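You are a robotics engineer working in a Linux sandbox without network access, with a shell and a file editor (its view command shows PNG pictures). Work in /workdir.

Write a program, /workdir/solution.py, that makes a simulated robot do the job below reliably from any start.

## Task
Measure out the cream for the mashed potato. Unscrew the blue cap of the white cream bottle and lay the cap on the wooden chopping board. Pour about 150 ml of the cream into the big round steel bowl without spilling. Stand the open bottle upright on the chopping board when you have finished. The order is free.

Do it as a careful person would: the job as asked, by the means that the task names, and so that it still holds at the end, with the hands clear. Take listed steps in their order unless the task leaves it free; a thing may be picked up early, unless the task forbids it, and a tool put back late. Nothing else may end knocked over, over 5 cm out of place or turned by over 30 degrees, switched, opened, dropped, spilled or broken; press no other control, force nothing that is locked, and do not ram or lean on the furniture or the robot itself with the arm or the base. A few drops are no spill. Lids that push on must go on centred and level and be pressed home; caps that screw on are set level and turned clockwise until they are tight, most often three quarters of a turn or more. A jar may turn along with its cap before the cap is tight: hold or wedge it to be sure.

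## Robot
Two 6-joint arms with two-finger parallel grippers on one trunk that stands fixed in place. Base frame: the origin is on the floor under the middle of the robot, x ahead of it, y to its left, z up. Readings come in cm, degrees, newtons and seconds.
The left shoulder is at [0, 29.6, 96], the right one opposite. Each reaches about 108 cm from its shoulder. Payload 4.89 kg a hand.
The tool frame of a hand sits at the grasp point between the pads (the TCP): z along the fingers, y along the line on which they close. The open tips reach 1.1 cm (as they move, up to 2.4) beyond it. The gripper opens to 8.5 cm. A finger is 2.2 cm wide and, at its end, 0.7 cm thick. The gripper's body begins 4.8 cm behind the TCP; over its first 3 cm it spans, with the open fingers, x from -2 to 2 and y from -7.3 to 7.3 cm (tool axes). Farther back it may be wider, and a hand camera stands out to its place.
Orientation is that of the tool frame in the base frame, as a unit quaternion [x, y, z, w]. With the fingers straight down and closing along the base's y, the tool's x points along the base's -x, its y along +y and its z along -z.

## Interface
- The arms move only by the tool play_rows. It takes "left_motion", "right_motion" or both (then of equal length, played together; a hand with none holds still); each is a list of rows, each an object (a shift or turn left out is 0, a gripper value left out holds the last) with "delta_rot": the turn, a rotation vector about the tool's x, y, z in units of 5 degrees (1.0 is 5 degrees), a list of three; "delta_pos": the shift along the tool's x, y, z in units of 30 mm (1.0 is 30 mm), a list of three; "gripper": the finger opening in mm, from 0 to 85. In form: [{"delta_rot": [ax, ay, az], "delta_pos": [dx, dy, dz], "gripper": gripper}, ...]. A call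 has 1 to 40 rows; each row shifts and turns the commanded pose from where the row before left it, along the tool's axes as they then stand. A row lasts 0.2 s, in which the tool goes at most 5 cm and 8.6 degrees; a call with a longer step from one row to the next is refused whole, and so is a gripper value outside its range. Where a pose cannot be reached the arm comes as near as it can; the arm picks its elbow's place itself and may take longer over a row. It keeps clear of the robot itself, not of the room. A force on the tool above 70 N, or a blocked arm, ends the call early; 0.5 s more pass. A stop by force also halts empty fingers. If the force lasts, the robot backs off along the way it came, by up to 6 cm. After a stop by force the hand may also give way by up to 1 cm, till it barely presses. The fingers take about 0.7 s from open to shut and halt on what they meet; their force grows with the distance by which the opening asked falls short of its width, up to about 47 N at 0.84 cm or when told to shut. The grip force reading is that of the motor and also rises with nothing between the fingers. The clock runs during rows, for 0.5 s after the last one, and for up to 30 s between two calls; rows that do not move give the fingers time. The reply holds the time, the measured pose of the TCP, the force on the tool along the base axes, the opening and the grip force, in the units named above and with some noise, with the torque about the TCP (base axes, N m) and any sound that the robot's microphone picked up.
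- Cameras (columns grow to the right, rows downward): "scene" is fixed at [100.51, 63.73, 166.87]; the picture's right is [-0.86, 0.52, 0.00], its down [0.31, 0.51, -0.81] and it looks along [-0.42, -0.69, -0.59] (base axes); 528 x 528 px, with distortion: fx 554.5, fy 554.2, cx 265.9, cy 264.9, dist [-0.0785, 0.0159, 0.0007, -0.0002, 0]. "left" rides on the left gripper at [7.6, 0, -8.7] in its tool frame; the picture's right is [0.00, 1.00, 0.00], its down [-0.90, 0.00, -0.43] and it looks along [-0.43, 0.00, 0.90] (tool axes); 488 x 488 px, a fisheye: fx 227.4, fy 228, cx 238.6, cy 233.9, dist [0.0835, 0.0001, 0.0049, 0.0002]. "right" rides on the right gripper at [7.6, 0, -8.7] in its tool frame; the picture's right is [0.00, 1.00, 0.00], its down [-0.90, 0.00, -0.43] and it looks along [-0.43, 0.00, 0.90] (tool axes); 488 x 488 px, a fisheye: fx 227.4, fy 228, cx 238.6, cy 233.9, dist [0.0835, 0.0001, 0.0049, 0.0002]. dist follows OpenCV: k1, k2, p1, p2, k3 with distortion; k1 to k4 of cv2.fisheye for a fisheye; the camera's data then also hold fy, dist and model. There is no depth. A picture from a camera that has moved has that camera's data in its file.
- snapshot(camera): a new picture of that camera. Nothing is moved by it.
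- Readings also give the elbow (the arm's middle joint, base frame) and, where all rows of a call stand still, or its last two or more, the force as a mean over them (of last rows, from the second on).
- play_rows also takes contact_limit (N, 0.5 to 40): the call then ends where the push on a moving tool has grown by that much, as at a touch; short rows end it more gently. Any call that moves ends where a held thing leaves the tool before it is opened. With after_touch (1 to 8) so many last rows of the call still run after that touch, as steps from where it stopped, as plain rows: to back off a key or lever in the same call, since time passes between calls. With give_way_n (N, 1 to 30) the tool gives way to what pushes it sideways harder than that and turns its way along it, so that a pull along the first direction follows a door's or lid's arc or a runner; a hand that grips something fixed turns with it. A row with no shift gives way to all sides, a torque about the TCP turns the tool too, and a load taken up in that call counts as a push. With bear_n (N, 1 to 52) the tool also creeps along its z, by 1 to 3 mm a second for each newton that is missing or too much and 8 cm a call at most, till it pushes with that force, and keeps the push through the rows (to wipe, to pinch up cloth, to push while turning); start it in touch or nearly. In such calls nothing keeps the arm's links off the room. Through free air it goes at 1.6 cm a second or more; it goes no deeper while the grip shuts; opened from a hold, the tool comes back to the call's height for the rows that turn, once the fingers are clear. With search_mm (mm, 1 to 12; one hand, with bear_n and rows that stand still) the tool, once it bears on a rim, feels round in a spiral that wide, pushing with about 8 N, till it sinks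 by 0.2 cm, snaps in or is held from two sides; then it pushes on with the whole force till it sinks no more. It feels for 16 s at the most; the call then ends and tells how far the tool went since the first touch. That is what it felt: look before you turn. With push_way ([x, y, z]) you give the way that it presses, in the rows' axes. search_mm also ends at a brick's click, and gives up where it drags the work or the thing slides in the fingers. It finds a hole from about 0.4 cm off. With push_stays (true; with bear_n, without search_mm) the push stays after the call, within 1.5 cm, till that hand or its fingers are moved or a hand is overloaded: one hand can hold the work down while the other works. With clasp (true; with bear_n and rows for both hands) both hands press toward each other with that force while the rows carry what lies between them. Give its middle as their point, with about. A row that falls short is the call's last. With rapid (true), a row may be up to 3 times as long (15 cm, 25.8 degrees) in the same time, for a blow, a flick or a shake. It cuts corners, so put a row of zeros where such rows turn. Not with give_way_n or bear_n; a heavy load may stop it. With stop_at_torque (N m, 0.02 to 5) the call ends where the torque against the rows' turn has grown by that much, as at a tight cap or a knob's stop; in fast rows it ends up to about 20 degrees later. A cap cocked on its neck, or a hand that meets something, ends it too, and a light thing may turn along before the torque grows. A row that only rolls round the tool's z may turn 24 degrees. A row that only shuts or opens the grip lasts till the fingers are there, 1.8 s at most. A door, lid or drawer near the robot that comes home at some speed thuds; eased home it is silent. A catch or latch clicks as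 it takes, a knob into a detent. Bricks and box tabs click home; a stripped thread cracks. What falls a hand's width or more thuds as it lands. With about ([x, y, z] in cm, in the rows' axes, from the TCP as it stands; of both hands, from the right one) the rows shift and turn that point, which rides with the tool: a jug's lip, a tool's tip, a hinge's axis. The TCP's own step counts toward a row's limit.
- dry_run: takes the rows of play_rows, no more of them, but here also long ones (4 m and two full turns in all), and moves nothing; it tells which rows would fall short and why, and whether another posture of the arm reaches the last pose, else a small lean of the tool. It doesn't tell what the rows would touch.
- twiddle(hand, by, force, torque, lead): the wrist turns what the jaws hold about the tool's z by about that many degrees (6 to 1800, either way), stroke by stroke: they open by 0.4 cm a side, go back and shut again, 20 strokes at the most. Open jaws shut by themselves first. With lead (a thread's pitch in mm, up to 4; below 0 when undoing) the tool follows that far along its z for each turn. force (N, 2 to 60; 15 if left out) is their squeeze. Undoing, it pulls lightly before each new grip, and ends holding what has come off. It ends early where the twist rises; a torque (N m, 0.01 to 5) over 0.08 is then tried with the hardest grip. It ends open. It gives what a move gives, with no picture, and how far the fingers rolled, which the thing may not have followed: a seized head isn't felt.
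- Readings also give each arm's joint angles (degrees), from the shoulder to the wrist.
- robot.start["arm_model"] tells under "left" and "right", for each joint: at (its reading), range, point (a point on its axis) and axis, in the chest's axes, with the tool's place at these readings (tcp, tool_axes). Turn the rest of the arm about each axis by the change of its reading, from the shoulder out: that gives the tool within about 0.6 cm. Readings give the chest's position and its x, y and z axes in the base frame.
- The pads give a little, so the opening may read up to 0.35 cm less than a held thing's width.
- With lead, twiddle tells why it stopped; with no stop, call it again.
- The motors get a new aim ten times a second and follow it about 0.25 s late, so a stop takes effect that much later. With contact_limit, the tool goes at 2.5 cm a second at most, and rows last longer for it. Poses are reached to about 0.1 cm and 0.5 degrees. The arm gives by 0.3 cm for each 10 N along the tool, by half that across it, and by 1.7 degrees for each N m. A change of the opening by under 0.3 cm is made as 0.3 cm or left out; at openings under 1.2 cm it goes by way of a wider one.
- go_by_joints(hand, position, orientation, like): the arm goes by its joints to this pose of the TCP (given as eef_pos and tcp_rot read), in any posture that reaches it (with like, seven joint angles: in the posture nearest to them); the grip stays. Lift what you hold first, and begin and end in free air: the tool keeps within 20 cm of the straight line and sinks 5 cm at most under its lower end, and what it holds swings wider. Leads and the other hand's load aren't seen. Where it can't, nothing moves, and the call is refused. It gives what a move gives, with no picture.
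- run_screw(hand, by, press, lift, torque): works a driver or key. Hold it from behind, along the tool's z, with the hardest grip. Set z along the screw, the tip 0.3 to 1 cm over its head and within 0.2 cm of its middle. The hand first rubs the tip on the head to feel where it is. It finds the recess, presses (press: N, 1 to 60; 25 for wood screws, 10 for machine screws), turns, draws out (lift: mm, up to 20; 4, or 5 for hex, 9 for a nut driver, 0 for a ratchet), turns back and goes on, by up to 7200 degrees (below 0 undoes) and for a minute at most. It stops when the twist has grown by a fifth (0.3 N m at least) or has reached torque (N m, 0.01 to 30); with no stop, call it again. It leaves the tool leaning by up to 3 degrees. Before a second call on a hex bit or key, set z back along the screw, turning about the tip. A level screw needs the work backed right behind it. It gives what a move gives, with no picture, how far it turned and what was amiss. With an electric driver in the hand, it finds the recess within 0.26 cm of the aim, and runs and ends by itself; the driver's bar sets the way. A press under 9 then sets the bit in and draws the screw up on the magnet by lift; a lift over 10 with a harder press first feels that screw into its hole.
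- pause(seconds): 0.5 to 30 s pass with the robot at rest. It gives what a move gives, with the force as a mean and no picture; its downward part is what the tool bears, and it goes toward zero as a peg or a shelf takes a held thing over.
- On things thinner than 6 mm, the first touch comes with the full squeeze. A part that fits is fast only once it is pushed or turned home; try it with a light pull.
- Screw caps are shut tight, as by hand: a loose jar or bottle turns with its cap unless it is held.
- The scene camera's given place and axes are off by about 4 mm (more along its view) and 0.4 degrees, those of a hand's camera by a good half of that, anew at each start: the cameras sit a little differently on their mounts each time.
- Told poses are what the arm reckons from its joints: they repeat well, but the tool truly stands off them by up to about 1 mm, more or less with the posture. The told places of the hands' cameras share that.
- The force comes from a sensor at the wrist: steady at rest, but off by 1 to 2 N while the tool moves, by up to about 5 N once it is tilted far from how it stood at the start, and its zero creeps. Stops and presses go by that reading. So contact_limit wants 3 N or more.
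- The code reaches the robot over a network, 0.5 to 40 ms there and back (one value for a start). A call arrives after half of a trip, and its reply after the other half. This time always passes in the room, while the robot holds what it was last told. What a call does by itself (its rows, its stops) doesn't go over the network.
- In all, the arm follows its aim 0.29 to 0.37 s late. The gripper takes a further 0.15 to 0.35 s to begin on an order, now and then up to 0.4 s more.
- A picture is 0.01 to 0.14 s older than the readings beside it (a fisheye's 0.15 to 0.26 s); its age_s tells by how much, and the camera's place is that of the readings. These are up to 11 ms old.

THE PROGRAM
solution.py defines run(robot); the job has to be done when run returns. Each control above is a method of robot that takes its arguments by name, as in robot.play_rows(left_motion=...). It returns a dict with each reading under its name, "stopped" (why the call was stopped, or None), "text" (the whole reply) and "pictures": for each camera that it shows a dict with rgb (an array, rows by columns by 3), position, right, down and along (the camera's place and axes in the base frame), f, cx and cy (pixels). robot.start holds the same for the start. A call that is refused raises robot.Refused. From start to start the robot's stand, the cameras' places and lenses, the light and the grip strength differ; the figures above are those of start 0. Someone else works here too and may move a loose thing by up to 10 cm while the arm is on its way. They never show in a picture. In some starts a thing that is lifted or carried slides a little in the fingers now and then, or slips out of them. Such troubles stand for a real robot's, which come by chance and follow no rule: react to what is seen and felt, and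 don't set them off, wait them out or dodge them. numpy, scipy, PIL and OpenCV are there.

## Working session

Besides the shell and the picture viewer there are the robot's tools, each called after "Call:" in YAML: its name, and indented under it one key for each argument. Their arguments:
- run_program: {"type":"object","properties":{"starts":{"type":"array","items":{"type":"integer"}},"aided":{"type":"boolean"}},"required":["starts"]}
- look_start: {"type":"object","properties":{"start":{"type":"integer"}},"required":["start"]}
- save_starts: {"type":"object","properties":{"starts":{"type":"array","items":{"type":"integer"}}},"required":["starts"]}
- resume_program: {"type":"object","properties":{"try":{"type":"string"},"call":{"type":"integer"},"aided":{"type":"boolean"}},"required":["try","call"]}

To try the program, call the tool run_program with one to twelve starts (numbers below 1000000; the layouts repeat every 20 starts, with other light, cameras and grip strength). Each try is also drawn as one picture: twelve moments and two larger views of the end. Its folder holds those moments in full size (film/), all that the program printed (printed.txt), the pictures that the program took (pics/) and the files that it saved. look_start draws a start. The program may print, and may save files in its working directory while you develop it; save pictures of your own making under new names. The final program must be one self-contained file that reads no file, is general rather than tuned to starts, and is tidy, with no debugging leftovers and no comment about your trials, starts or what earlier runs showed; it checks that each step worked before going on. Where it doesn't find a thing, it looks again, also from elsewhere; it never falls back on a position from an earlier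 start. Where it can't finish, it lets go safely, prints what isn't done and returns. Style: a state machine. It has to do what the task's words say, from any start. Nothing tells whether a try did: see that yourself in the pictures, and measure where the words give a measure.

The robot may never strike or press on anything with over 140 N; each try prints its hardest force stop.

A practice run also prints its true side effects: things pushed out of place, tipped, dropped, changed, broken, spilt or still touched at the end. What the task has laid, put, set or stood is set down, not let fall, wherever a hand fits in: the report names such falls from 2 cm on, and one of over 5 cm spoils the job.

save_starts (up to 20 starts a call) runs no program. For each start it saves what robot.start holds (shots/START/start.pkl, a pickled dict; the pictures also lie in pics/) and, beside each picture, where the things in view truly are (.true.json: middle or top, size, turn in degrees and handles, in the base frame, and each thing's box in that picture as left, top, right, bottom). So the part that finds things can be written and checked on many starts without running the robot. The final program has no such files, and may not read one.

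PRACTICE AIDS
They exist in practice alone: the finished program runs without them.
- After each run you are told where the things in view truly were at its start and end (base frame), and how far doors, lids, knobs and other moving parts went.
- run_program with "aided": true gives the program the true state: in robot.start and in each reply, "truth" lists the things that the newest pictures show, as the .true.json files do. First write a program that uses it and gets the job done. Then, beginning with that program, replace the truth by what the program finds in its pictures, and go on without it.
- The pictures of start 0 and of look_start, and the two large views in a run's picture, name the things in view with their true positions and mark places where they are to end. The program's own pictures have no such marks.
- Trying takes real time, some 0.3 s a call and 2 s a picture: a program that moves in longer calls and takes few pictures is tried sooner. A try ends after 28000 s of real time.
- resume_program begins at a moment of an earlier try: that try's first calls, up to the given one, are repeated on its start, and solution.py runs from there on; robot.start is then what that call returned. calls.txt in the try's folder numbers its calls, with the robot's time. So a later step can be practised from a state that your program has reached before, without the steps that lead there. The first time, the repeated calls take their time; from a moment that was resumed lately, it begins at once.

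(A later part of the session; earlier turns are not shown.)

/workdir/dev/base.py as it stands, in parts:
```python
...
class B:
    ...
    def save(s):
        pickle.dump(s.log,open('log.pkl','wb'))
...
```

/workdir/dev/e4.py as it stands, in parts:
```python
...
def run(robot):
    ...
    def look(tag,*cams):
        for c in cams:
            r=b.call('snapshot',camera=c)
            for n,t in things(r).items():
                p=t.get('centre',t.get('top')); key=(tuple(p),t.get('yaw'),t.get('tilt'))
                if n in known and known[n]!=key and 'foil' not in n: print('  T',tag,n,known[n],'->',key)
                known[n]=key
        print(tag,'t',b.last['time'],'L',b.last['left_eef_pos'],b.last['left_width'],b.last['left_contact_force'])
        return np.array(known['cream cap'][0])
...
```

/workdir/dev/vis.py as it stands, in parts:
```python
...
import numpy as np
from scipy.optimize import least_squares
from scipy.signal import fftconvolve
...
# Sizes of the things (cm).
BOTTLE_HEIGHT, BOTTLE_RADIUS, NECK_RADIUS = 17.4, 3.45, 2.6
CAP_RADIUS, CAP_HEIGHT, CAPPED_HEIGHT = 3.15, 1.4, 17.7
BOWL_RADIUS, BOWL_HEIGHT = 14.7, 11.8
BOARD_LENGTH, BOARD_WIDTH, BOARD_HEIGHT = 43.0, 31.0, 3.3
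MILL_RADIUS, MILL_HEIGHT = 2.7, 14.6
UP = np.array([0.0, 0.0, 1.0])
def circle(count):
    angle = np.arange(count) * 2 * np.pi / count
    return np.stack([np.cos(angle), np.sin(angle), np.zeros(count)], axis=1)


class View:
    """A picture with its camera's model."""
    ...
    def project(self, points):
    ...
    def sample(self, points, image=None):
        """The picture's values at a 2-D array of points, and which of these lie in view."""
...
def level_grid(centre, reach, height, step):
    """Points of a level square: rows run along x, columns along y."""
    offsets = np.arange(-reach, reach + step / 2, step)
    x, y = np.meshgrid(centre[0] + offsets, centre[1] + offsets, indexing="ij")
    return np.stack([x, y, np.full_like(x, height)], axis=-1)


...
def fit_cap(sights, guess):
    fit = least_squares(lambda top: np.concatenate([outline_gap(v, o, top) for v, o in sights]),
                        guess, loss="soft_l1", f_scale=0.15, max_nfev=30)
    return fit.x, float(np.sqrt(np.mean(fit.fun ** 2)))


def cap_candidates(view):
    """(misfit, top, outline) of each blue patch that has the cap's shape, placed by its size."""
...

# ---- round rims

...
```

View /workdir/view/m.png

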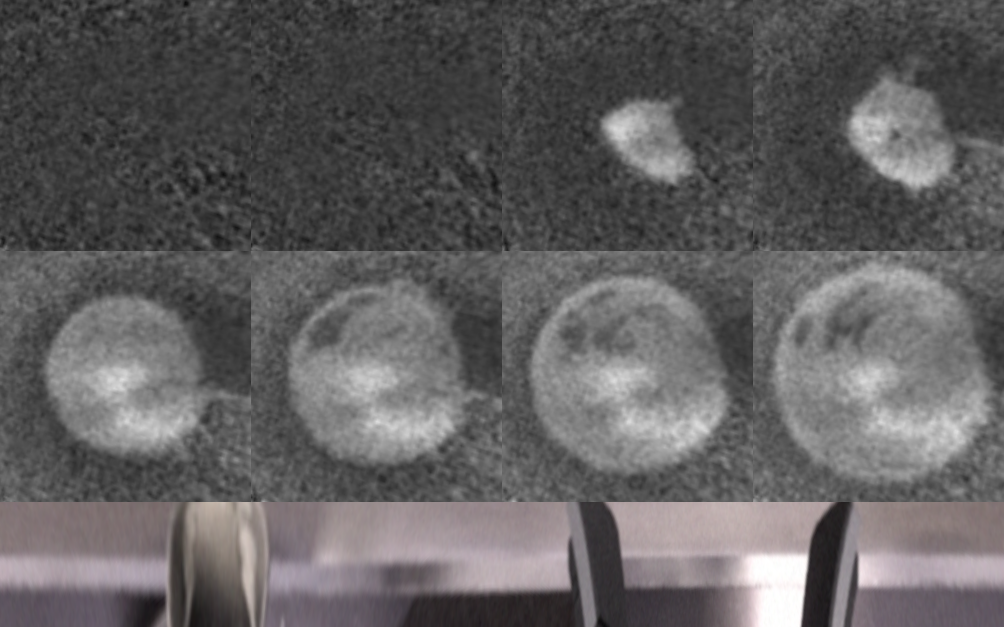

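View /workdir/view/m2.png

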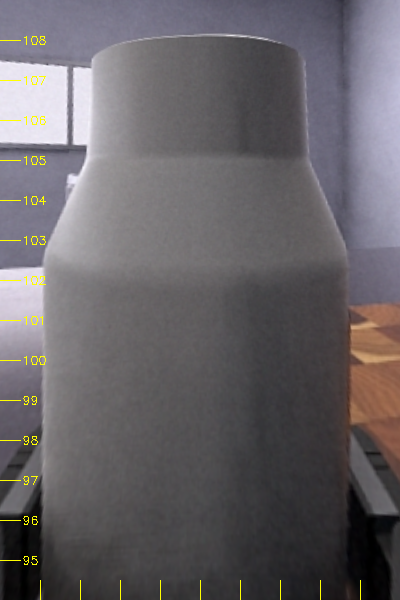

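```bash
cd /workdir; python3 - <<'E'
s=open('dev/vis.py').read()
s=s[:s.index('# ---- round rims')]
s=s.replace("BOARD_LENGTH, BOARD_WIDTH, BOARD_HEIGHT = 43.0, 31.0, 3.3","BOARD_LENGTH, BOARD_WIDTH, BOARD_HEIGHT = 43.6, 31.5, 3.3")
s=s.replace("BOTTLE_HEIGHT, BOTTLE_RADIUS, NECK_RADIUS = 17.4, 3.45, 2.6","BOTTLE_HEIGHT, BOTTLE_RADIUS, NECK_RADIUS = 17.4, 3.45, 2.55\nSHOULDER_HEIGHTS = (12.7, 15.2)")
s=s.replace("from scipy.optimize","from scipy.ndimage import gaussian_filter1d\nfrom scipy.optimize")
s+='''def locate_cap(views, allowed, near=None):
    """The middle of the cap's top from all views that agree on it, or None."""
    found = [(misfit, top, view, outline) for view in views for misfit, top, outline in cap_candidates(view)
             if misfit < 0.3 and allowed(top)]
    best = None
    for misfit, top, view, outline in found:
        sights = [(view, outline)]
        for other in views:
            if other is view:
                continue
            pairs = [(fit_cap([sights[0], (other, o)], top)[1], k) for k, (_, _, v, o) in enumerate(found) if v is other]
            if pairs and min(pairs)[0] < 0.7:
                sights.append(found[min(pairs)[1]][2:])
        rank = misfit - len(sights) + (0 if near is None else 0.01 * np.linalg.norm(top - near))
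        if best is None or rank < best[0]:
            best = (rank, sights, top)
    return None if best is None else fit_cap(best[1], best[2])[0]


# ---- edges: the open bottle, the bowl's rim, the mills

def edge_field(image, blur, floor):
    """Edges as complex numbers: size 0 to 1, angle twice that of the edge's normal (from rows to columns)."""
    smooth = cv2.GaussianBlur(np.log(image + 25), (0, 0), blur)
    slope = (cv2.Sobel(smooth, cv2.CV_32F, 0, 1) + 1j * cv2.Sobel(smooth, cv2.CV_32F, 1, 0)) / 8
    return (slope ** 2).mean(-1) / ((np.abs(slope) ** 2).mean(-1) + floor ** 2)


def bottle_outline(view, feet):
    """Pixel curves (left side, right side, mouth) of the upper part of open bottles upright on `feet`."""
    heights = np.r_[np.linspace(8.5, 12.2, 8), np.linspace(12.7, BOTTLE_HEIGHT, 16)]
    radii = np.interp(heights, SHOULDER_HEIGHTS, (BOTTLE_RADIUS, NECK_RADIUS))
    toward = view.position - feet
    facing = np.arctan2(toward[:, 1], toward[:, 0])[:, None]
    graze = np.arccos(np.minimum(radii / np.linalg.norm(toward[:, :2], axis=1)[:, None], 0.99))
    sweep = np.linspace(-1.0, 1.0, 18)
    curves = []
    for angle, radius, height in ((facing - graze, radii, heights), (facing + graze, radii, heights),
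                                  (facing + sweep, NECK_RADIUS, BOTTLE_HEIGHT)):
        offsets = np.stack([radius * np.cos(angle), radius * np.sin(angle), height + 0 * angle], axis=-1)
        curves.append(view.project(feet[:, None] + offsets))
    return curves


def fit_bottle(view, guess, axes, reach):
    """The foot of the open bottle, searched within `reach` along `axes` from a guess, and its score (0 to 1)."""
    foot, score = np.array(guess, float), 0.0
    scale = view.focal[0] / np.linalg.norm((foot - view.position)[:2])
    step = max(0.25, (np.prod(np.maximum(reach, 0.3)) * 8 / 6000) ** (1 / 3))
    for span, step in ((np.array(reach, float), step), (1.5 * step * np.ones(3), 0.3 * step)):
        field = edge_field(view.rgb, float(np.clip(0.35 * step * scale, 1.0, 3.0)), 0.006)
        ticks = [np.arange(-int(s / step), int(s / step) + 1) * step for s in span]
        feet = foot + np.stack(np.meshgrid(*ticks), axis=-1).reshape(-1, 3) @ np.asarray(axes)
        scores = []
        for curve in bottle_outline(view, feet):
            tangent = np.gradient(curve[..., 1] + 1j * curve[..., 0], axis=1)
            column, row = np.moveaxis(np.clip(np.rint(curve).astype(int), 0, np.array(field.shape[::-1]) - 1), -1, 0)
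            scores.append(-(field[row, column] * np.exp(-2j * np.angle(tangent))).real.mean(1))
        scores = np.mean(scores, axis=0)
        foot, score = feet[np.argmax(scores)], float(scores.max())
    return foot, score


def ring_scores(view, grid, radii):
    """For each point of a level grid: how well edges run round it at these radii (0 to 1)."""
    step = grid[1, 0, 0] - grid[0, 0, 0]
    image, seen = view.sample(grid)
    half = int(max(radii) / step) + 3
    offsets = np.arange(-half, half + 1) * step
    place = offsets[:, None] + 1j * offsets[None, :]
    ring = sum(np.exp(-0.5 * ((np.abs(place) - radius) / (0.7 * step)) ** 2) for radius in radii)
    kernel = ring * np.exp(-2j * np.angle(place)) / ring.sum()
    return fftconvolve(seen * edge_field(image, 1.0, 0.02), kernel, mode="same").real


def find_bowl(view, around, reach, counter):
    """The middle of the bowl's rim and its score (0 to 1)."""
    grid = level_grid(around, reach + BOWL_RADIUS, counter + BOWL_HEIGHT, 0.3)
    score = ring_scores(view, grid, [BOWL_RADIUS - 0.1, BOWL_RADIUS - 1.1])
    best = np.unravel_index(np.argmax(score), score.shape)
    return grid[best], float(score[best])


def fit_rim(view, rim):
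    """The rim's middle in all three axes, from its outer edge; None if too little of that is seen."""
    ways = circle(120)
    radii = np.arange(BOWL_RADIUS - 0.55, BOWL_RADIUS + 0.8, 0.03)
    for _ in range(3):
        values, seen = view.sample(rim + radii[None, :, None] * ways[:, None, :])
        fall = -gaussian_filter1d(values.mean(-1), 2.5, axis=1, order=1, mode="nearest")
        at = np.argmax(fall, axis=1)
        good = seen.all(1) & (at > 1) & (at < len(radii) - 2) & (fall.max(1) > 0.8)
        if good.sum() < 40:
            return None
        rays = view.rays(view.project(rim + radii[at, None][good] * ways[good]))

        def gaps(middle):
            points = view.position + rays * ((middle[2] - view.position[2]) / rays[:, 2:])
            return np.linalg.norm(points - middle, axis=1) - BOWL_RADIUS

        fit = least_squares(gaps, rim, loss="cauchy", f_scale=0.06)
        rim = fit.x
    return rim if (np.abs(fit.fun) < 0.15).sum() >= 35 else None


def find_mills(view, bottle, counter):
    """The middles of the mills' round tops near the bottle."""
    grid = level_grid(bottle, 30, counter + MILL_HEIGHT, 0.2)
    score = ring_scores(view, grid, [MILL_RADIUS - 0.1])
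    score[np.linalg.norm(grid[..., :2] - bottle[:2], axis=-1) < BOTTLE_RADIUS + MILL_RADIUS - 1] = 0
    mills = []
    while score.max() > 0.3 and len(mills) < 4:
        mills.append((grid[np.unravel_index(np.argmax(score), score.shape)],score.max()))
        score[np.linalg.norm(grid - mills[-1][0], axis=-1) < 2 * MILL_RADIUS - 0.5] = 0
    return mills


# ---- the board

def wood_likeness(view):
    """0 to 1 for each pixel: how much more orange it is than the grey things in the picture."""
    red, green, blue = np.moveaxis(cv2.GaussianBlur(view.rgb, (0, 0), 1.0) + 12, -1, 0)
    warmth = np.log(red / blue)
    grey = np.percentile(warmth[green > np.percentile(green, 60)], 25)
    return (np.clip((warmth - grey - 0.15) / 0.25, 0, 1) * (green > 0.9 * blue)).astype(np.float32)


def find_board(view, around, reach, counter):
    """The middle of the board's top, the way of its length (to the left), and its score (0 to 1)."""
    step = 0.5
    grid = level_grid(around, reach + 30, counter + BOARD_HEIGHT, step)
    wood, seen = view.sample(grid, wood_likeness(view))
    evidence = (wood - 0.35) * seen
    offsets = np.arange(-60, 61) * step
    x, y = np.meshgrid(offsets, offsets, indexing="ij")
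    best = None
    for turn in np.radians(np.arange(0, 180, 3)):
        along, across = x * np.cos(turn) + y * np.sin(turn), y * np.cos(turn) - x * np.sin(turn)
        shape = ((np.abs(along) < BOARD_LENGTH / 2) & (np.abs(across) < BOARD_WIDTH / 2)).astype(np.float32)
        score = cv2.filter2D(evidence, -1, shape / (0.65 * shape.sum()), borderType=cv2.BORDER_CONSTANT)
        if best is None or score.max() > best[2]:
            best = (grid[np.unravel_index(np.argmax(score), score.shape)],
                    np.array([np.cos(turn), np.sin(turn), 0.0]), float(score.max()))
    return best


# ---- the cream in the bowl

POOL_DEPTH = 10.2       # of the pool's surface under the rim


def yellowness(view):
    smooth = cv2.GaussianBlur(view.rgb, (0, 0), 0.7) + 10
    return np.log(smooth[..., 1] / smooth[..., 2])


def pool_area(view, empty, rim):
    """The area (cm2) of the bowl's floor that has turned yellower than in the view of the empty bowl."""
    step = 0.15
    grid = level_grid(rim, 10, rim[2] - POOL_DEPTH, step)
    change = view.sample(grid, yellowness(view))[0] - empty.sample(grid, yellowness(empty))[0]
    change = cv2.GaussianBlur(change, (0, 0), 2.0)
    off = np.linalg.norm(grid[..., :2] - rim[:2], axis=-1)
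    change -= np.percentile(change[off > 9], 25)
    mask = (change > max(0.04, 0.45 * change[off < 6].max())) & (off < 10)
    mask = cv2.morphologyEx(mask.astype(np.uint8), cv2.MORPH_OPEN, np.ones((5, 5), np.uint8))
    contours = cv2.findContours(mask, cv2.RETR_EXTERNAL, cv2.CHAIN_APPROX_SIMPLE)[0]
    return max((cv2.contourArea(cv2.convexHull(c)) for c in contours), default=0.0) * step ** 2


def pool_radius(view, rim):
    """The radius of the round pool, where yellow gives way to steel, and the share of its edge that fits."""
    ways = circle(360)
    radii = np.arange(3.5, 11.0, 0.04)
    middle = rim - POOL_DEPTH * UP
    values = view.sample(middle + radii[None, :, None] * ways[:, None, :], yellowness(view))[0]
    values = gaussian_filter1d(values, 3.0, axis=0, mode="wrap")[::5]
    ways = ways[::5]
    fall = -gaussian_filter1d(values, 5.0, axis=1, order=1, mode="nearest")
    edge = np.full(len(ways), radii[np.argmax(gaussian_filter1d(fall.mean(0), 5.0))])
    terms = np.c_[np.ones(len(ways)), ways[:, :2]]
    for window in (1.0, 0.6):
        found = radii[np.argmax(np.where(np.abs(radii - edge[:, None]) < window, fall, -1), axis=1)]
        fit = least_squares(lambda c: terms @ c - found, [edge.mean(), 0, 0], loss="soft_l1", f_scale=0.12)
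        edge = terms @ fit.x
    return float(fit.x[0]), float(np.mean(np.abs(fit.fun) < 0.25))
'''
open('dev/vis.py','w').write(s)
E
cat > dev/t3.py <<'E'
import sys,time; sys.path.insert(0,'dev')
from vis import *; from load import *
np.set_printoptions(precision=2,suppress=True,linewidth=220)
fs=sorted(glob.glob('runs/004_start0/pics/*right.png'))
ref=View(pic(fs[2]))
for f in fs[:1]+fs[16:]:
    v=View(pic(f)); t=time.time()
    c,sc=find_bowl(v,[68,22],12,90); rim=fit_rim(v,c)
    print(f[-13:],c,round(sc,2),rim,round(pool_area(v,ref,rim),1),np.array(pool_radius(v,rim)),round(time.time()-t,2))
for f,g in (('039_left',[65.86,-8.45,90]),('098_left',[64,8,107])):
    v=View(pic(f'runs/003_start0/pics/{f}.png')); a=np.radians(-15); t=time.time()
    ax=[[np.cos(a),np.sin(a),0],[-np.sin(a),np.cos(a),0],[0,0,1]]
    ft,sc=fit_bottle(v,np.array(g)+[0,0,-1.5],ax,[1.5,.6,3.5]); print(ft-g,sc,time.time()-t)
for s in range(20):
    d=pickle.load(open(f'shots/{s}/start.pkl','rb'))
    T={t['name']:t for t in json.load(open(f'shots/{s}/pics/000_scene.true.json'))['things']}
    t=time.time(); c,u,sc=find_board(View(d['pictures']['scene']),[65,0],50,90); print(s,(c-T['chopping board']['top'])[:2],u[0].round(2),round(sc,2),round(time.time()-t,1),end=' | ')
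print()
for s in range(1,9):
    T={t['name']:t for t in json.load(open(f'shots/{s}/pics/000_scene.true.json'))['things']}
    cap=np.array(T['cream cap']['centre'])+[0,0,.7]
    g=lambda c:[View(pic(f)) for f in sorted(glob.glob(f'runs/005_start{s}/pics/*{c}.png'))]
    L,R,S=g('left'),g('right'),g('scene'); ok=lambda p:70<p[2]<130 and p[0]>35
    e=lambda vs:(lambda p:None if p is None else p-cap)(locate_cap(vs,ok))
    c,u,sc=find_board(R[1],[65,-20],30,90)
    print(s,'R1+S',e([R[1],S[1]]),'R',e([R[2]]),'L',e([L[1]]),'RL',e([R[2],L[1]]),'near',e([L[2]]),'at',e([L[3]]),'board',(c-T['chopping board']['top'])[:2],round(sc,2))
    c,sc=find_bowl(R[2],[68,24],15,90)
    print('    bowl',(c-T['steel mixing bowl']['centre'])[:2],round(sc,2),'mills',[((m-cap)[:2].round(1).tolist(),round(float(sc),2)) for m,sc in find_mills(R[2],cap,90)])
E
python3 dev/t3.py
```

```text
042_right.png [ 67.1  22.6 101.8] 0.41 [ 67.93  22.03 102.41] 21.5 [7.54 0.44] 0.07
083_right.png [ 68.   22.3 101.8] 0.6 [ 67.85  21.93 102.2 ] 0.0 [7.9  0.38] 0.05
085_right.png [ 68.   22.3 101.8] 0.6 [ 67.85  21.92 102.2 ] 0.0 [7.79 0.57] 0.05
088_right.png [ 68.   22.3 101.8] 0.6 [ 67.85  21.92 102.19] 0.0 [7.76 0.4 ] 0.05
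090_right.png [ 68.   22.3 101.8] 0.56 [ 67.84  21.93 102.19] 0.0 [7.55 0.43] 0.04
092_right.png [ 68.   22.3 101.8] 0.58 [ 67.84  21.93 102.2 ] 24.6 [6.33 0.53] 0.04
096_right.png [ 68.   22.3 101.8] 0.54 [ 67.85  21.94 102.21] 44.2 [6.58 0.39] 0.04
098_right.png [ 68.   22.  101.8] 0.56 [ 67.84  21.94 102.21] 57.4 [6.22 0.71] 0.04
100_right.png [ 68.   22.3 101.8] 0.52 [ 67.84  21.94 102.21] 67.8 [6.22 0.81] 0.05
103_right.png [ 68.   22.  101.8] 0.53 [ 67.85  21.93 102.21] 74.6 [6.96 0.57] 0.04
105_right.png [ 68.   22.  101.8] 0.52 [ 67.84  21.94 102.2 ] 82.5 [7.14 0.72] 0.04
107_right.png [ 68.   22.3 101.8] 0.52 [ 67.85  21.94 102.21] 95.0 [7.24 0.83] 0.04
109_right.png [ 68.   22.3 101.8] 0.52 [ 67.85  21.94 102.21] 88.8 [7.37 0.75] 0.04
112_right.png [ 68.   22.3 101.8] 0.52 [ 67.85  21.93 102.2 ] 93.3 [7.72 0.85] 0.04
114_right.png [ 68.   22.3 101.8] 0.52 [ 67.84  21.94 102.2 ] 107.0 [7.76 0.94] 0.04
116_right.png [ 68.   22.3 101.8] 0.51 [ 67.84  21.94 102.21] 98.4 [8.08 0.82] 0.04
120_right.png [ 68.   22.3 101.8] 0.52 [ 67.85  21.93 102.22] 107.4 [8.19 0.93] 0.04
122_right.png [ 68.   22.3 101.8] 0.51 [ 67.85  21.94 102.21] 96.0 [8.3  0.88] 0.04
124_right.png [ 68.   22.3 101.8] 0.52 [ 67.85  21.95 102.22] 86.5 [8.26 0.93] 0.04
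126_right.png [ 68.   22.3 101.8] 0.5 [ 67.85  21.92 102.21] 99.4 [8.54 0.85] 0.04
[ 0.14  0.04 -0.22] 0.8318221773698663 0.08181905746459961
[ 0.21  0.02 -0.15] 0.8217309125963294 0.06627774238586426
0 [ 0.5 -1.7] 0.05 0.71 0.3 | 1 [-0.5  0.3] 0.05 0.95 0.3 | 2 [ 0.  -0.7] 0.05 0.67 0.3 | 3 [ 0.  -0.2] 0.05 0.99 0.2 | 4 [-1.  -0.2] 0.05 0.85 0.2 | 5 [ 0.5 -0.2] 0.05 0.93 0.3 | 6 [ 0.  -0.2] 0.05 0.96 0.2 | 7 [-1.  -0.7] 0.05 0.99 0.2 | 8 [-1.  -1.2] 0.05 0.92 0.2 | 9 [1.  1.3] 0.05 0.81 0.2 | 10 [ 1.  -0.7] 0.05 0.76 0.2 | 11 [-0.5  0.3] 0.05 0.98 0.2 | 12 [ 0.  -1.2] 0.05 0.98 0.2 | 13 [0.5 0.3] 0.05 0.84 0.2 | 14 [ 0.  -1.2] 0.05 0.95 0.3 | 15 [1.  0.3] 0.05 0.99 0.3 | 16 [ 0.5 -0.2] 0.05 0.99 0.3 | 17 [-0.5 -0.7] 0.05 0.97 0.2 | 18 [-1.   0.8] 0.05 0.98 0.2 | 19 [ 0.5 -3.2] 0.1 0.73 0.3 | 
1 R1+S [-0.28 -1.94  2.09] R [ 0.4   0.1  -0.61] L [ 2.14 -0.19  0.09] RL [ 0.21  0.06 -0.16] near [ 0.99 -0.09  0.17] at [0.37 0.   0.2 ] board [ 0.  -0.7] 0.86
    bowl [-0.1 -1.5] 0.7 mills [([15.2, 0.6], 0.73), ([7.8, 1.4], 0.72), ([0.4, 20.6], 0.57), ([-3.8, 16.4], 0.42)]
2 R1+S [ 0.    0.02 -0.02] R [0.17 0.04 0.03] L [ 1.27 -0.85  0.26] RL [ 0.05 -0.09  0.2 ] near [ 0.5  -0.65  0.2 ] at [ 0.24 -0.42  0.25] board [ 0.  -0.2] 0.92
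    bowl [-0.2 -0.9] 0.68 mills [([15.4, 0.8], 0.77), ([8.0, 1.6], 0.75), ([0.4, 20.8], 0.55), ([-4.0, 16.6], 0.42)]
3 R1+S [-0.12  0.39  0.13] R [ 0.48  0.7  -0.64] L [ 0.92  0.14 -0.26] RL [ 0.26  0.53 -0.28] near [ 0.57  0.19 -0.01] at [0.34 0.31 0.12] board [0.  0.3] 0.95
    bowl [ 0.  -0.3] 0.68 mills [([15.4, 1.4], 0.76), ([8.0, 2.2], 0.71), ([0.4, 21.2], 0.58), ([-11.2, 7.0], 0.42)]
4 R1+S [ 0.08 -1.13  1.02] R [ 0.2  -0.41  0.41] L [ 0.8  -0.67  0.22] RL [ 0.31 -0.4   0.19] near [ 0.42 -0.49  0.35] at [ 0.11 -0.29  0.32] board [ 0.5 -0.7] 0.86
    bowl [ 0.3 -1. ] 0.69 mills [([15.8, 0.4], 0.74), ([8.2, 1.2], 0.7), ([0.6, 20.6], 0.54), ([-3.6, 16.4], 0.43)]
5 R1+S [ 0.06 -0.65  0.13] R [ 0.33  0.02 -0.52] L [ 0.79 -0.42 -0.15] RL [ 0.17 -0.08 -0.19] near [ 0.42 -0.28 -0.09] at [ 0.15 -0.14 -0.05] board [ 0.  -0.2] 0.85
    bowl [-0.1 -1.5] 0.68 mills [([15.0, 0.6], 0.74), ([7.8, 1.4], 0.72), ([0.4, 20.4], 0.57), ([-8.4, 13.4], 0.43)]
6 R1+S [-0.11  0.17  0.31] R [-0.03  0.51 -0.22] L [ 3.06 -1.04 -0.  ] RL [ 0.03  0.5  -0.29] near [ 1.91 -0.41  0.03] at [ 1.32 -0.19  0.16] board [-0.5  0.3] 0.9
    bowl [-0.2  0.3] 0.67 mills [([7.8, 2.0], 0.74), ([15.2, 1.2], 0.73), ([0.2, 21.4], 0.55), ([-4.0, 17.2], 0.44)]
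7 R1+S [-0.77 -2.21  1.91] R [ 1.08  0.07 -1.16] L [ 3.5  -1.57  0.22] RL [ 0.59 -0.13 -0.15] near [ 1.3  -0.73  0.13] at [ 0.73 -0.32  0.16] board [ 0.5 -0.2] 0.95
    bowl [ 0.6 -1.2] 0.72 mills [([15.6, 0.6], 0.77), ([8.2, 1.4], 0.7), ([0.8, 20.6], 0.56), ([-8.4, 13.8], 0.43)]
8 R1+S [-0.5  -0.67  0.03] R [ 0.08 -0.41 -0.42] L [ 1.94 -0.21  0.12] RL [-0.04 -0.43 -0.08] near [ 1.47 -0.4   0.43] at [ 0.39 -0.34  0.3 ] board [-0.5 -0.7] 0.81
    bowl [-0.6 -1.9] 0.71 mills [([14.8, 0.2], 0.76), ([7.6, 1.0], 0.69), ([0.2, 20.0], 0.55), ([-11.6, 5.2], 0.53)]
```

```bash
cd /workdir; cat > dev/t4.py <<'E'
import sys,time; sys.path.insert(0,'dev')
from vis import *; from load import *
tiles=[]
for s,h in ((1,'left'),(3,'right'),(7,'right')):
    d=pickle.load(open(f'shots/{s}/start.pkl','rb')); v=View(d['pictures'][h])
    p=np.array(d[h+'_eef_pos']); R=Rotation.from_quat(d[h+'_tcp_rot']).as_matrix()
    im=cv2.resize((255*(v.rgb/255)**0.5).astype(np.uint8),None,fx=5,fy=5,interpolation=cv2.INTER_CUBIC)
    for sg in (-1,1):
        for pt in ([1.1,4.25,1.1],[-1.1,4.25,1.1],[1.1,4.25,-2.6],[-1.1,4.25,-2.6],[1.1,4.95,1.1],[1.1,4.95,-1]):
            q=v.project(p+R@(np.array(pt)*[1,sg,1]))*5+2
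            cv2.circle(im,(int(q[0]),int(q[1])),3,(255,0,0),-1)
    tiles.append(im[1270:1800,480:1900])
Image.fromarray(np.vstack(tiles)).resize((1065,1192)).save('view/m.png')
E
python3 dev/t4.py
```

```text
(no output)
```

View /workdir/view/m.png

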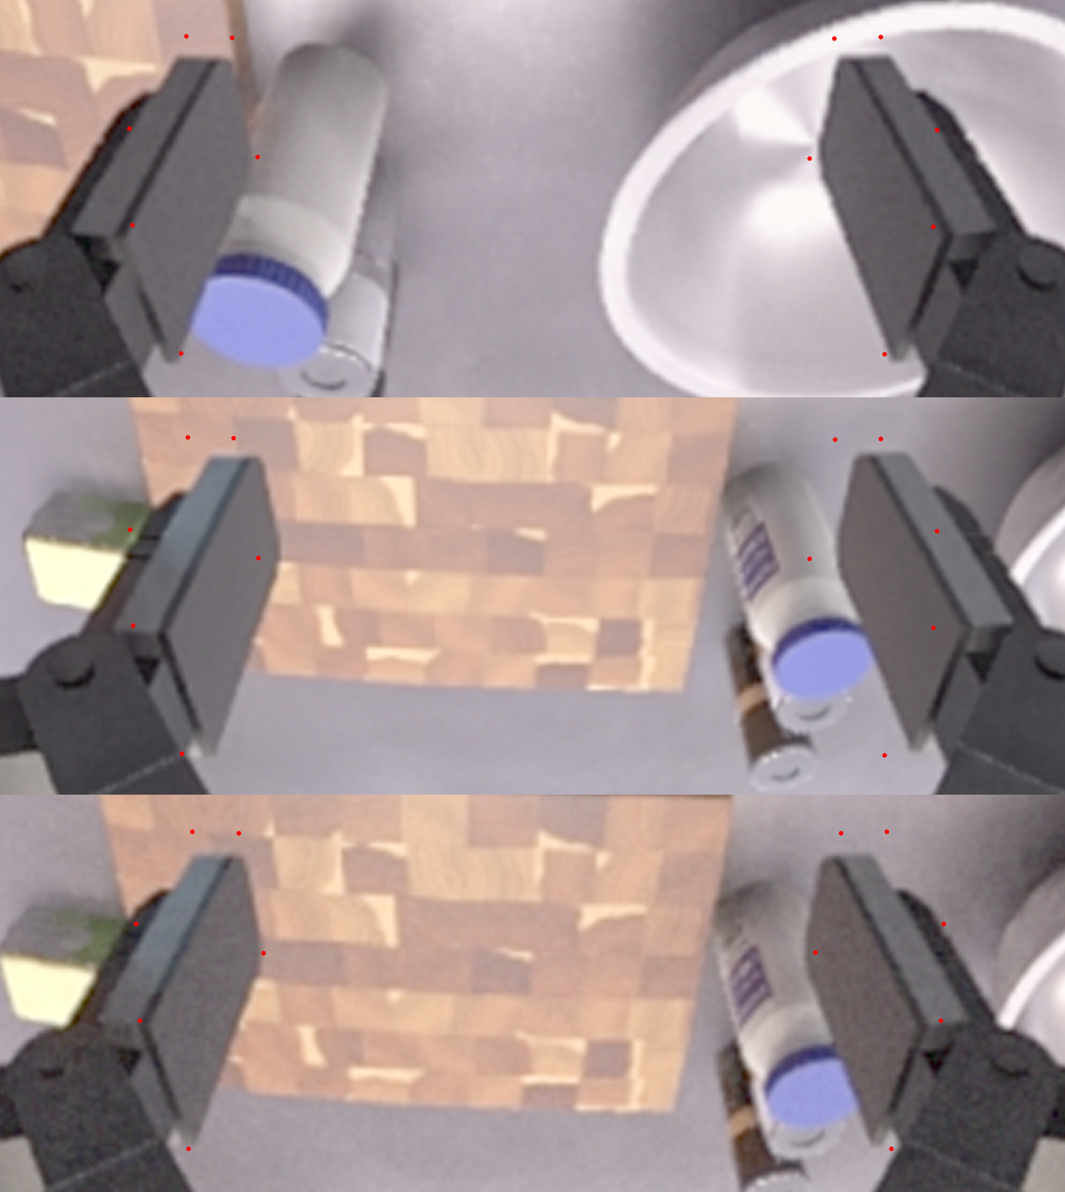

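```bash
cd /workdir; python3 - <<'E'
s=open('dev/vis.py').read()
s=s.replace("from scipy.ndimage import gaussian_filter1d\nfrom scipy.optimize import least_squares","from scipy.ndimage import gaussian_filter1d, map_coordinates\nfrom scipy.optimize import least_squares, minimize")
s=s.replace('''def bottle_outline(''','''# Straight edges of an open finger's pad in the tool frame; the other finger mirrors them.
PAD_EDGES = np.array([[(-1.1, 4.25, -2.2), (-1.1, 4.25, 0.3)], [(1.1, 4.97, -0.4), (1.1, 4.97, 0.5)],
                      [(1.1, 4.35, 0.62), (1.1, 4.87, 0.62)], [(0.6, 4.25, 0.95), (-0.5, 4.25, 0.95)]])


def mount_error(view, tcp, axes):
    """How far a hand's camera truly sits from its told place (tool axes), seen from its own open pads."""
    edges = np.vstack([PAD_EDGES, PAD_EDGES * [1, -1, 1]])
    points = edges[:, :1] + np.linspace(0, 1, 8)[:, None] * (edges[:, 1:] - edges[:, :1])
    field = edge_field(view.rgb, 1.0, 0.08)

    def scores(errors):
        pixels = view.project(tcp + (points - errors[:, None, None]) @ axes.T)
        tangent = np.gradient(pixels[..., 1] + 1j * pixels[..., 0], axis=2)
        values = map_coordinates(field, [pixels[..., 1], pixels[..., 0]], order=1)
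        return -(values * np.exp(-2j * np.angle(tangent))).real.mean((1, 2))

    ticks = np.arange(-8, 9) * 0.1
    errors = np.stack(np.meshgrid(ticks, ticks, ticks), axis=-1).reshape(-1, 3)
    first = errors[np.argmax(scores(errors))]
    fit = minimize(lambda error: -scores(error[None])[0], first, method="Nelder-Mead",
                   options={"initial_simplex": first + np.vstack([np.zeros(3), 0.05 * np.eye(3)]), "xatol": 0.005})
    return fit.x, -fit.fun


def bottle_outline(''')
open('dev/vis.py','w').write(s)
E
cat > dev/t5.py <<'E'
import sys,time; sys.path.insert(0,'dev')
import vis
from vis import *; from load import *
np.set_printoptions(precision=2,suppress=True,linewidth=220)
D=[]
for s in range(20):
    d=pickle.load(open(f'shots/{s}/start.pkl','rb'))
    for h in ('left','right'):
        D.append((View(d['pictures'][h]),np.array(d[h+'_eef_pos']),Rotation.from_quat(d[h+'_tcp_rot']).as_matrix()))
for it in range(3):
    E=[mount_error(*x) for x in D]; e=np.array([x[0] for x in E]); print('mean',e.mean(0),'sd',e.std(0),'score',np.mean([x[1] for x in E]).round(3),np.min([x[1] for x in E]).round(3))
    m=np.median(e,0)*[1,0,1]; e=e-m; vis.PAD_EDGES-=m
    F=[edge_field(v.rgb,1.0,0.08) for v,_,_ in D]
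    for k in range(4):
        def sc(dd):
            ed=vis.PAD_EDGES[k]+dd.reshape(2,3); ed=np.array([ed,ed*[1,-1,1]]); pts=ed[:,:1]+np.linspace(0,1,8)[:,None]*(ed[:,1:]-ed[:,:1]); t=0
            for (v,p,R),f,er in zip(D,F,e):
                px=v.project(p+(pts-er)@R.T); tg=np.gradient(px[...,1]+1j*px[...,0],axis=1)
                t+=(map_coordinates(f,[px[...,1],px[...,0]],order=1)*np.exp(-2j*np.angle(tg))).real.mean()
            return t/40
        ax=[1,1,2,1][k]
        def ex(x): dd=np.zeros((2,3)); dd[:,ax]=x; return dd
        g=[(sc(ex([a,b])),a,b) for a in np.arange(-.2,.21,.025) for b in np.arange(-.2,.21,.025)]
        r=min(g); vis.PAD_EDGES[k]+=ex(r[1:]); print(k,round(r[0],2),end='; ')
print(); print(vis.PAD_EDGES.round(2).tolist())
for s in range(1,9):
    T={t['name']:t for t in json.load(open(f'shots/{s}/pics/000_scene.true.json'))['things']}
    cap=np.array(T['cream cap']['centre'])+[0,0,.7]
    log=pickle.load(open(f'runs/005_start{s}/log.pkl','rb')); V={'left':[],'right':[]}
    for n,k,r in log:
        if 'left_eef_pos' in r: last=r
        if n=='snapshot' and k['camera'] in V:
            h=k['camera']; V[h].append((View(r['pictures'][h]),np.array(last[h+'_eef_pos']),Rotation.from_quat(last[h+'_tcp_rot']).as_matrix()))
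    out=[]
    for h,i in (('left',0),('right',1)):
        e0=mount_error(*D[2*s+i]); es=[mount_error(*x) for x in V[h][:2]]
        out.append(f'{h} {e0[0]} {es[0][0]} {es[1][0]}')
        for v,p,R in V[h]: v.position=v.position+R@np.median([e0[0],es[0][0],es[1][0]],0)
    ok=lambda p:70<p[2]<130 and p[0]>35
    e=lambda vs:(lambda p:None if p is None else p-cap)(locate_cap([x[0] for x in vs],ok))
    L,R=V['left'],V['right']
    print(s,*out); print('    R',e([R[1]]),'RL',e([R[1],L[0]]),'R+near',e([R[1],L[1]]),'near',e([L[1]]))
E
python3 dev/t5.py
```

```text
mean [ 0.05  0.04 -0.24] sd [0.21 0.18 0.27] score 0.673 0.577
0 -0.78; 1 -0.58; 2 -0.77; 3 -0.77; mean [-0.02  0.03  0.05] sd [0.18 0.16 0.22] score 0.743 0.631
0 -0.8; 1 -0.61; 2 -0.78; 3 -0.79; mean [-0.01  0.03 -0.01] sd [0.18 0.17 0.22] score 0.745 0.636
0 -0.8; 1 -0.61; 2 -0.78; 3 -0.79; 
[[[-1.12, 4.3, -2.04], [-1.12, 4.3, 0.46]], [[1.08, 5.2, -0.24], [1.08, 4.84, 0.66]], [[1.08, 4.35, 0.8], [1.08, 4.87, 0.78]], [[0.58, 4.28, 1.11], [-0.52, 4.28, 1.11]]]
1 left [ 0.   -0.01  0.13] [-0.04  0.1   0.04] [-0.04  0.08  0.05] right [ 0.01  0.03 -0.19] [ 0.05  0.06 -0.21] [-0.    0.05 -0.2 ]
    R [ 0.35  0.14 -0.42] RL [ 0.25  0.08 -0.17] R+near [ 0.18  0.04 -0.02] near [ 1.03 -0.18  0.13]
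2 left [-0.19 -0.1   0.01] [-0.21 -0.16 -0.11] [-0.13 -0.21 -0.15] right [ 0.17 -0.06  0.05] [ 0.22 -0.02  0.04] [ 0.16 -0.07  0.07]
    R [ 0.01 -0.02 -0.05] RL [ 0.03 -0.04 -0.05] R+near [-0.01 -0.12 -0.04] near [ 0.47 -0.46  0.01]
3 left [-0.03  0.25  0.25] [-0.03  0.28  0.19] [-0.04  0.28  0.16] right [ 0.1  -0.39 -0.07] [ 0.14 -0.37 -0.07] [ 0.15 -0.41 -0.09]
    R [ 0.33  0.31 -0.59] RL [ 0.2   0.21 -0.34] R+near [ 0.09  0.15 -0.12] near [ 0.63 -0.15 -0.04]
4 left [-0.21 -0.06  0.02] [-0.23 -0.24 -0.02] [-0.22 -0.21 -0.07] right [0.33 0.3  0.03] [0.33 0.35 0.01] [ 0.32  0.34 -0.01]
    R [-0.12 -0.06  0.34] RL [ 0.08 -0.05 -0.05] R+near [ 0.04 -0.05  0.07] near [ 0.49 -0.3   0.13]
5 left [-0.02 -0.02 -0.05] [ 0.03 -0.09  0.05] [ 0.08 -0.07 -0.02] right [ 0.09  0.04 -0.42] [ 0.09  0.05 -0.47] [ 0.1   0.06 -0.48]
    R [ 0.16  0.06 -0.07] RL [ 0.19  0.01 -0.14] R+near [ 0.15 -0.   -0.08] near [ 0.44 -0.2  -0.06]
6 left [ 0.17  0.1  -0.23] [ 0.14  0.16 -0.25] [ 0.15  0.23 -0.29] right [-0.25 -0.11  0.05] [-0.19 -0.08  0.03] [-0.24 -0.13  0.01]
    R [ 0.2   0.4  -0.21] RL [ 0.15  0.33 -0.09] R+near [ 0.14  0.31 -0.04] near [ 1.62 -0.45  0.18]
7 left [-0.    0.15 -0.02] [-0.03  0.01 -0.07] [-0.04 -0.   -0.04] right [ 0.38  0.1  -0.34] [ 0.38  0.1  -0.32] [ 0.38  0.09 -0.35]
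    R [ 0.65  0.17 -0.89] RL [ 0.31  0.02 -0.19] R+near [ 0.21 -0.08 -0.06] near [ 1.26 -0.73  0.1 ]
8 left [-0.12 -0.21 -0.  ] [-0.19 -0.29 -0.04] [-0.21 -0.31 -0.02] right [ 0.05  0.37 -0.35] [ 0.02  0.35 -0.35] [-0.03  0.32 -0.3 ]
    R [ 0.   -0.06 -0.07] RL [ 0.11 -0.04 -0.21] R+near [ 0.04 -0.09 -0.02] near [ 1.42 -0.11  0.25]
```

```bash
cd /workdir && ls -la . dev runs view | head -120
```

```text
.:
total 44
drwxr-xr-x  8 agent agent 4096 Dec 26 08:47 .
drwxr-xr-x 22 root  root  4096 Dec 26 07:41 ..
drwxr-xr-x  2 agent agent 4096 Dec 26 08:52 dev
drwxr-xr-x  2 agent agent 4096 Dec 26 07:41 pics
drwxr-xr-x 13 agent agent 4096 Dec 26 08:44 runs
drwxr-xr-x 22 agent agent 4096 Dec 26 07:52 shots
-rw-r--r--  1 agent agent 5199 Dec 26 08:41 solution.py
drwxr-xr-x  3 agent agent 4096 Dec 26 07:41 start0
drwxr-xr-x  2 agent agent 4096 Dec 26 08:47 view

dev:
total 92
drwxr-xr-x 2 agent agent  4096 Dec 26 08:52 .
drwxr-xr-x 8 agent agent  4096 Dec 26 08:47 ..
-rw-r--r-- 1 agent agent  2588 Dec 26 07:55 base.py
-rw-r--r-- 1 agent agent   510 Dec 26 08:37 crop.py
-rw-r--r-- 1 agent agent  1481 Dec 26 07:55 e1.py
-rw-r--r-- 1 agent agent  1151 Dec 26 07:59 e2.py
-rw-r--r-- 1 agent agent  1331 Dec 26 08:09 e3.py
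-rw-r--r-- 1 agent agent  2611 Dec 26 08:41 e4.py
-rw-r--r-- 1 agent agent   796 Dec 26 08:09 k2.py
-rw-r--r-- 1 agent agent  1982 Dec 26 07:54 kin.py
-rw-r--r-- 1 agent agent   181 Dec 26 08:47 load.py
-rw-r--r-- 1 agent agent   431 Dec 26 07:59 mont.py
-rw-r--r-- 1 agent agent  1092 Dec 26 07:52 summ.py
-rw-r--r-- 1 agent agent   963 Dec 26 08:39 t1.py
-rw-r--r-- 1 agent agent  1405 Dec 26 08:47 t2.py
-rw-r--r-- 1 agent agent  1957 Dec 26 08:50 t3.py
-rw-r--r-- 1 agent agent   775 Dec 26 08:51 t4.py
-rw-r--r-- 1 agent agent  2496 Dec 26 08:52 t5.py
-rw-r--r-- 1 agent agent 16481 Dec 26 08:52 vis.py

runs:
total 52
drwxr-xr-x 13 agent agent 4096 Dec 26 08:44 .
drwxr-xr-x  8 agent agent 4096 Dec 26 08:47 ..
drwxr-xr-x  4 agent agent 4096 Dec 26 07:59 002_start0
drwxr-xr-x  4 agent agent 4096 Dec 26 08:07 003_start0
drwxr-xr-x  4 agent agent 4096 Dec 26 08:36 004_start0
drwxr-xr-x  4 agent agent 4096 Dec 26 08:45 005_start1
drwxr-xr-x  4 agent agent 4096 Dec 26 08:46 005_start2
drwxr-xr-x  4 agent agent 4096 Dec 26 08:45 005_start3
drwxr-xr-x  4 agent agent 4096 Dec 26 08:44 005_start4
drwxr-xr-x  4 agent agent 4096 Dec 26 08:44 005_start5
drwxr-xr-x  4 agent agent 4096 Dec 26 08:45 005_start6
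drwxr-xr-x  4 agent agent 4096 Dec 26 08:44 005_start7
drwxr-xr-x  4 agent agent 4096 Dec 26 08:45 005_start8

view:
total 16736
drwxr-xr-x 2 agent agent    4096 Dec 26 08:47 .
drwxr-xr-x 8 agent agent    4096 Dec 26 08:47 ..
-rw-r--r-- 1 agent agent 2478308 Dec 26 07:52 left_0.png
-rw-r--r-- 1 agent agent 1686033 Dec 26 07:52 left_12.png
-rw-r--r-- 1 agent agent  992054 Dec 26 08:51 m.png
-rw-r--r-- 1 agent agent  213184 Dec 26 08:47 m2.png
-rw-r--r-- 1 agent agent 2486529 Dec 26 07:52 right_0.png
-rw-r--r-- 1 agent agent 1661906 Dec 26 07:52 right_12.png
-rw-r--r-- 1 agent agent 2333824 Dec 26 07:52 scene_0.png
-rw-r--r-- 1 agent agent 2204115 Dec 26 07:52 scene_12.png
-rw-r--r-- 1 agent agent  788697 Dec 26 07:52 scene_18.png
-rw-r--r-- 1 agent agent 2257118 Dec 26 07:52 scene_6.png
```

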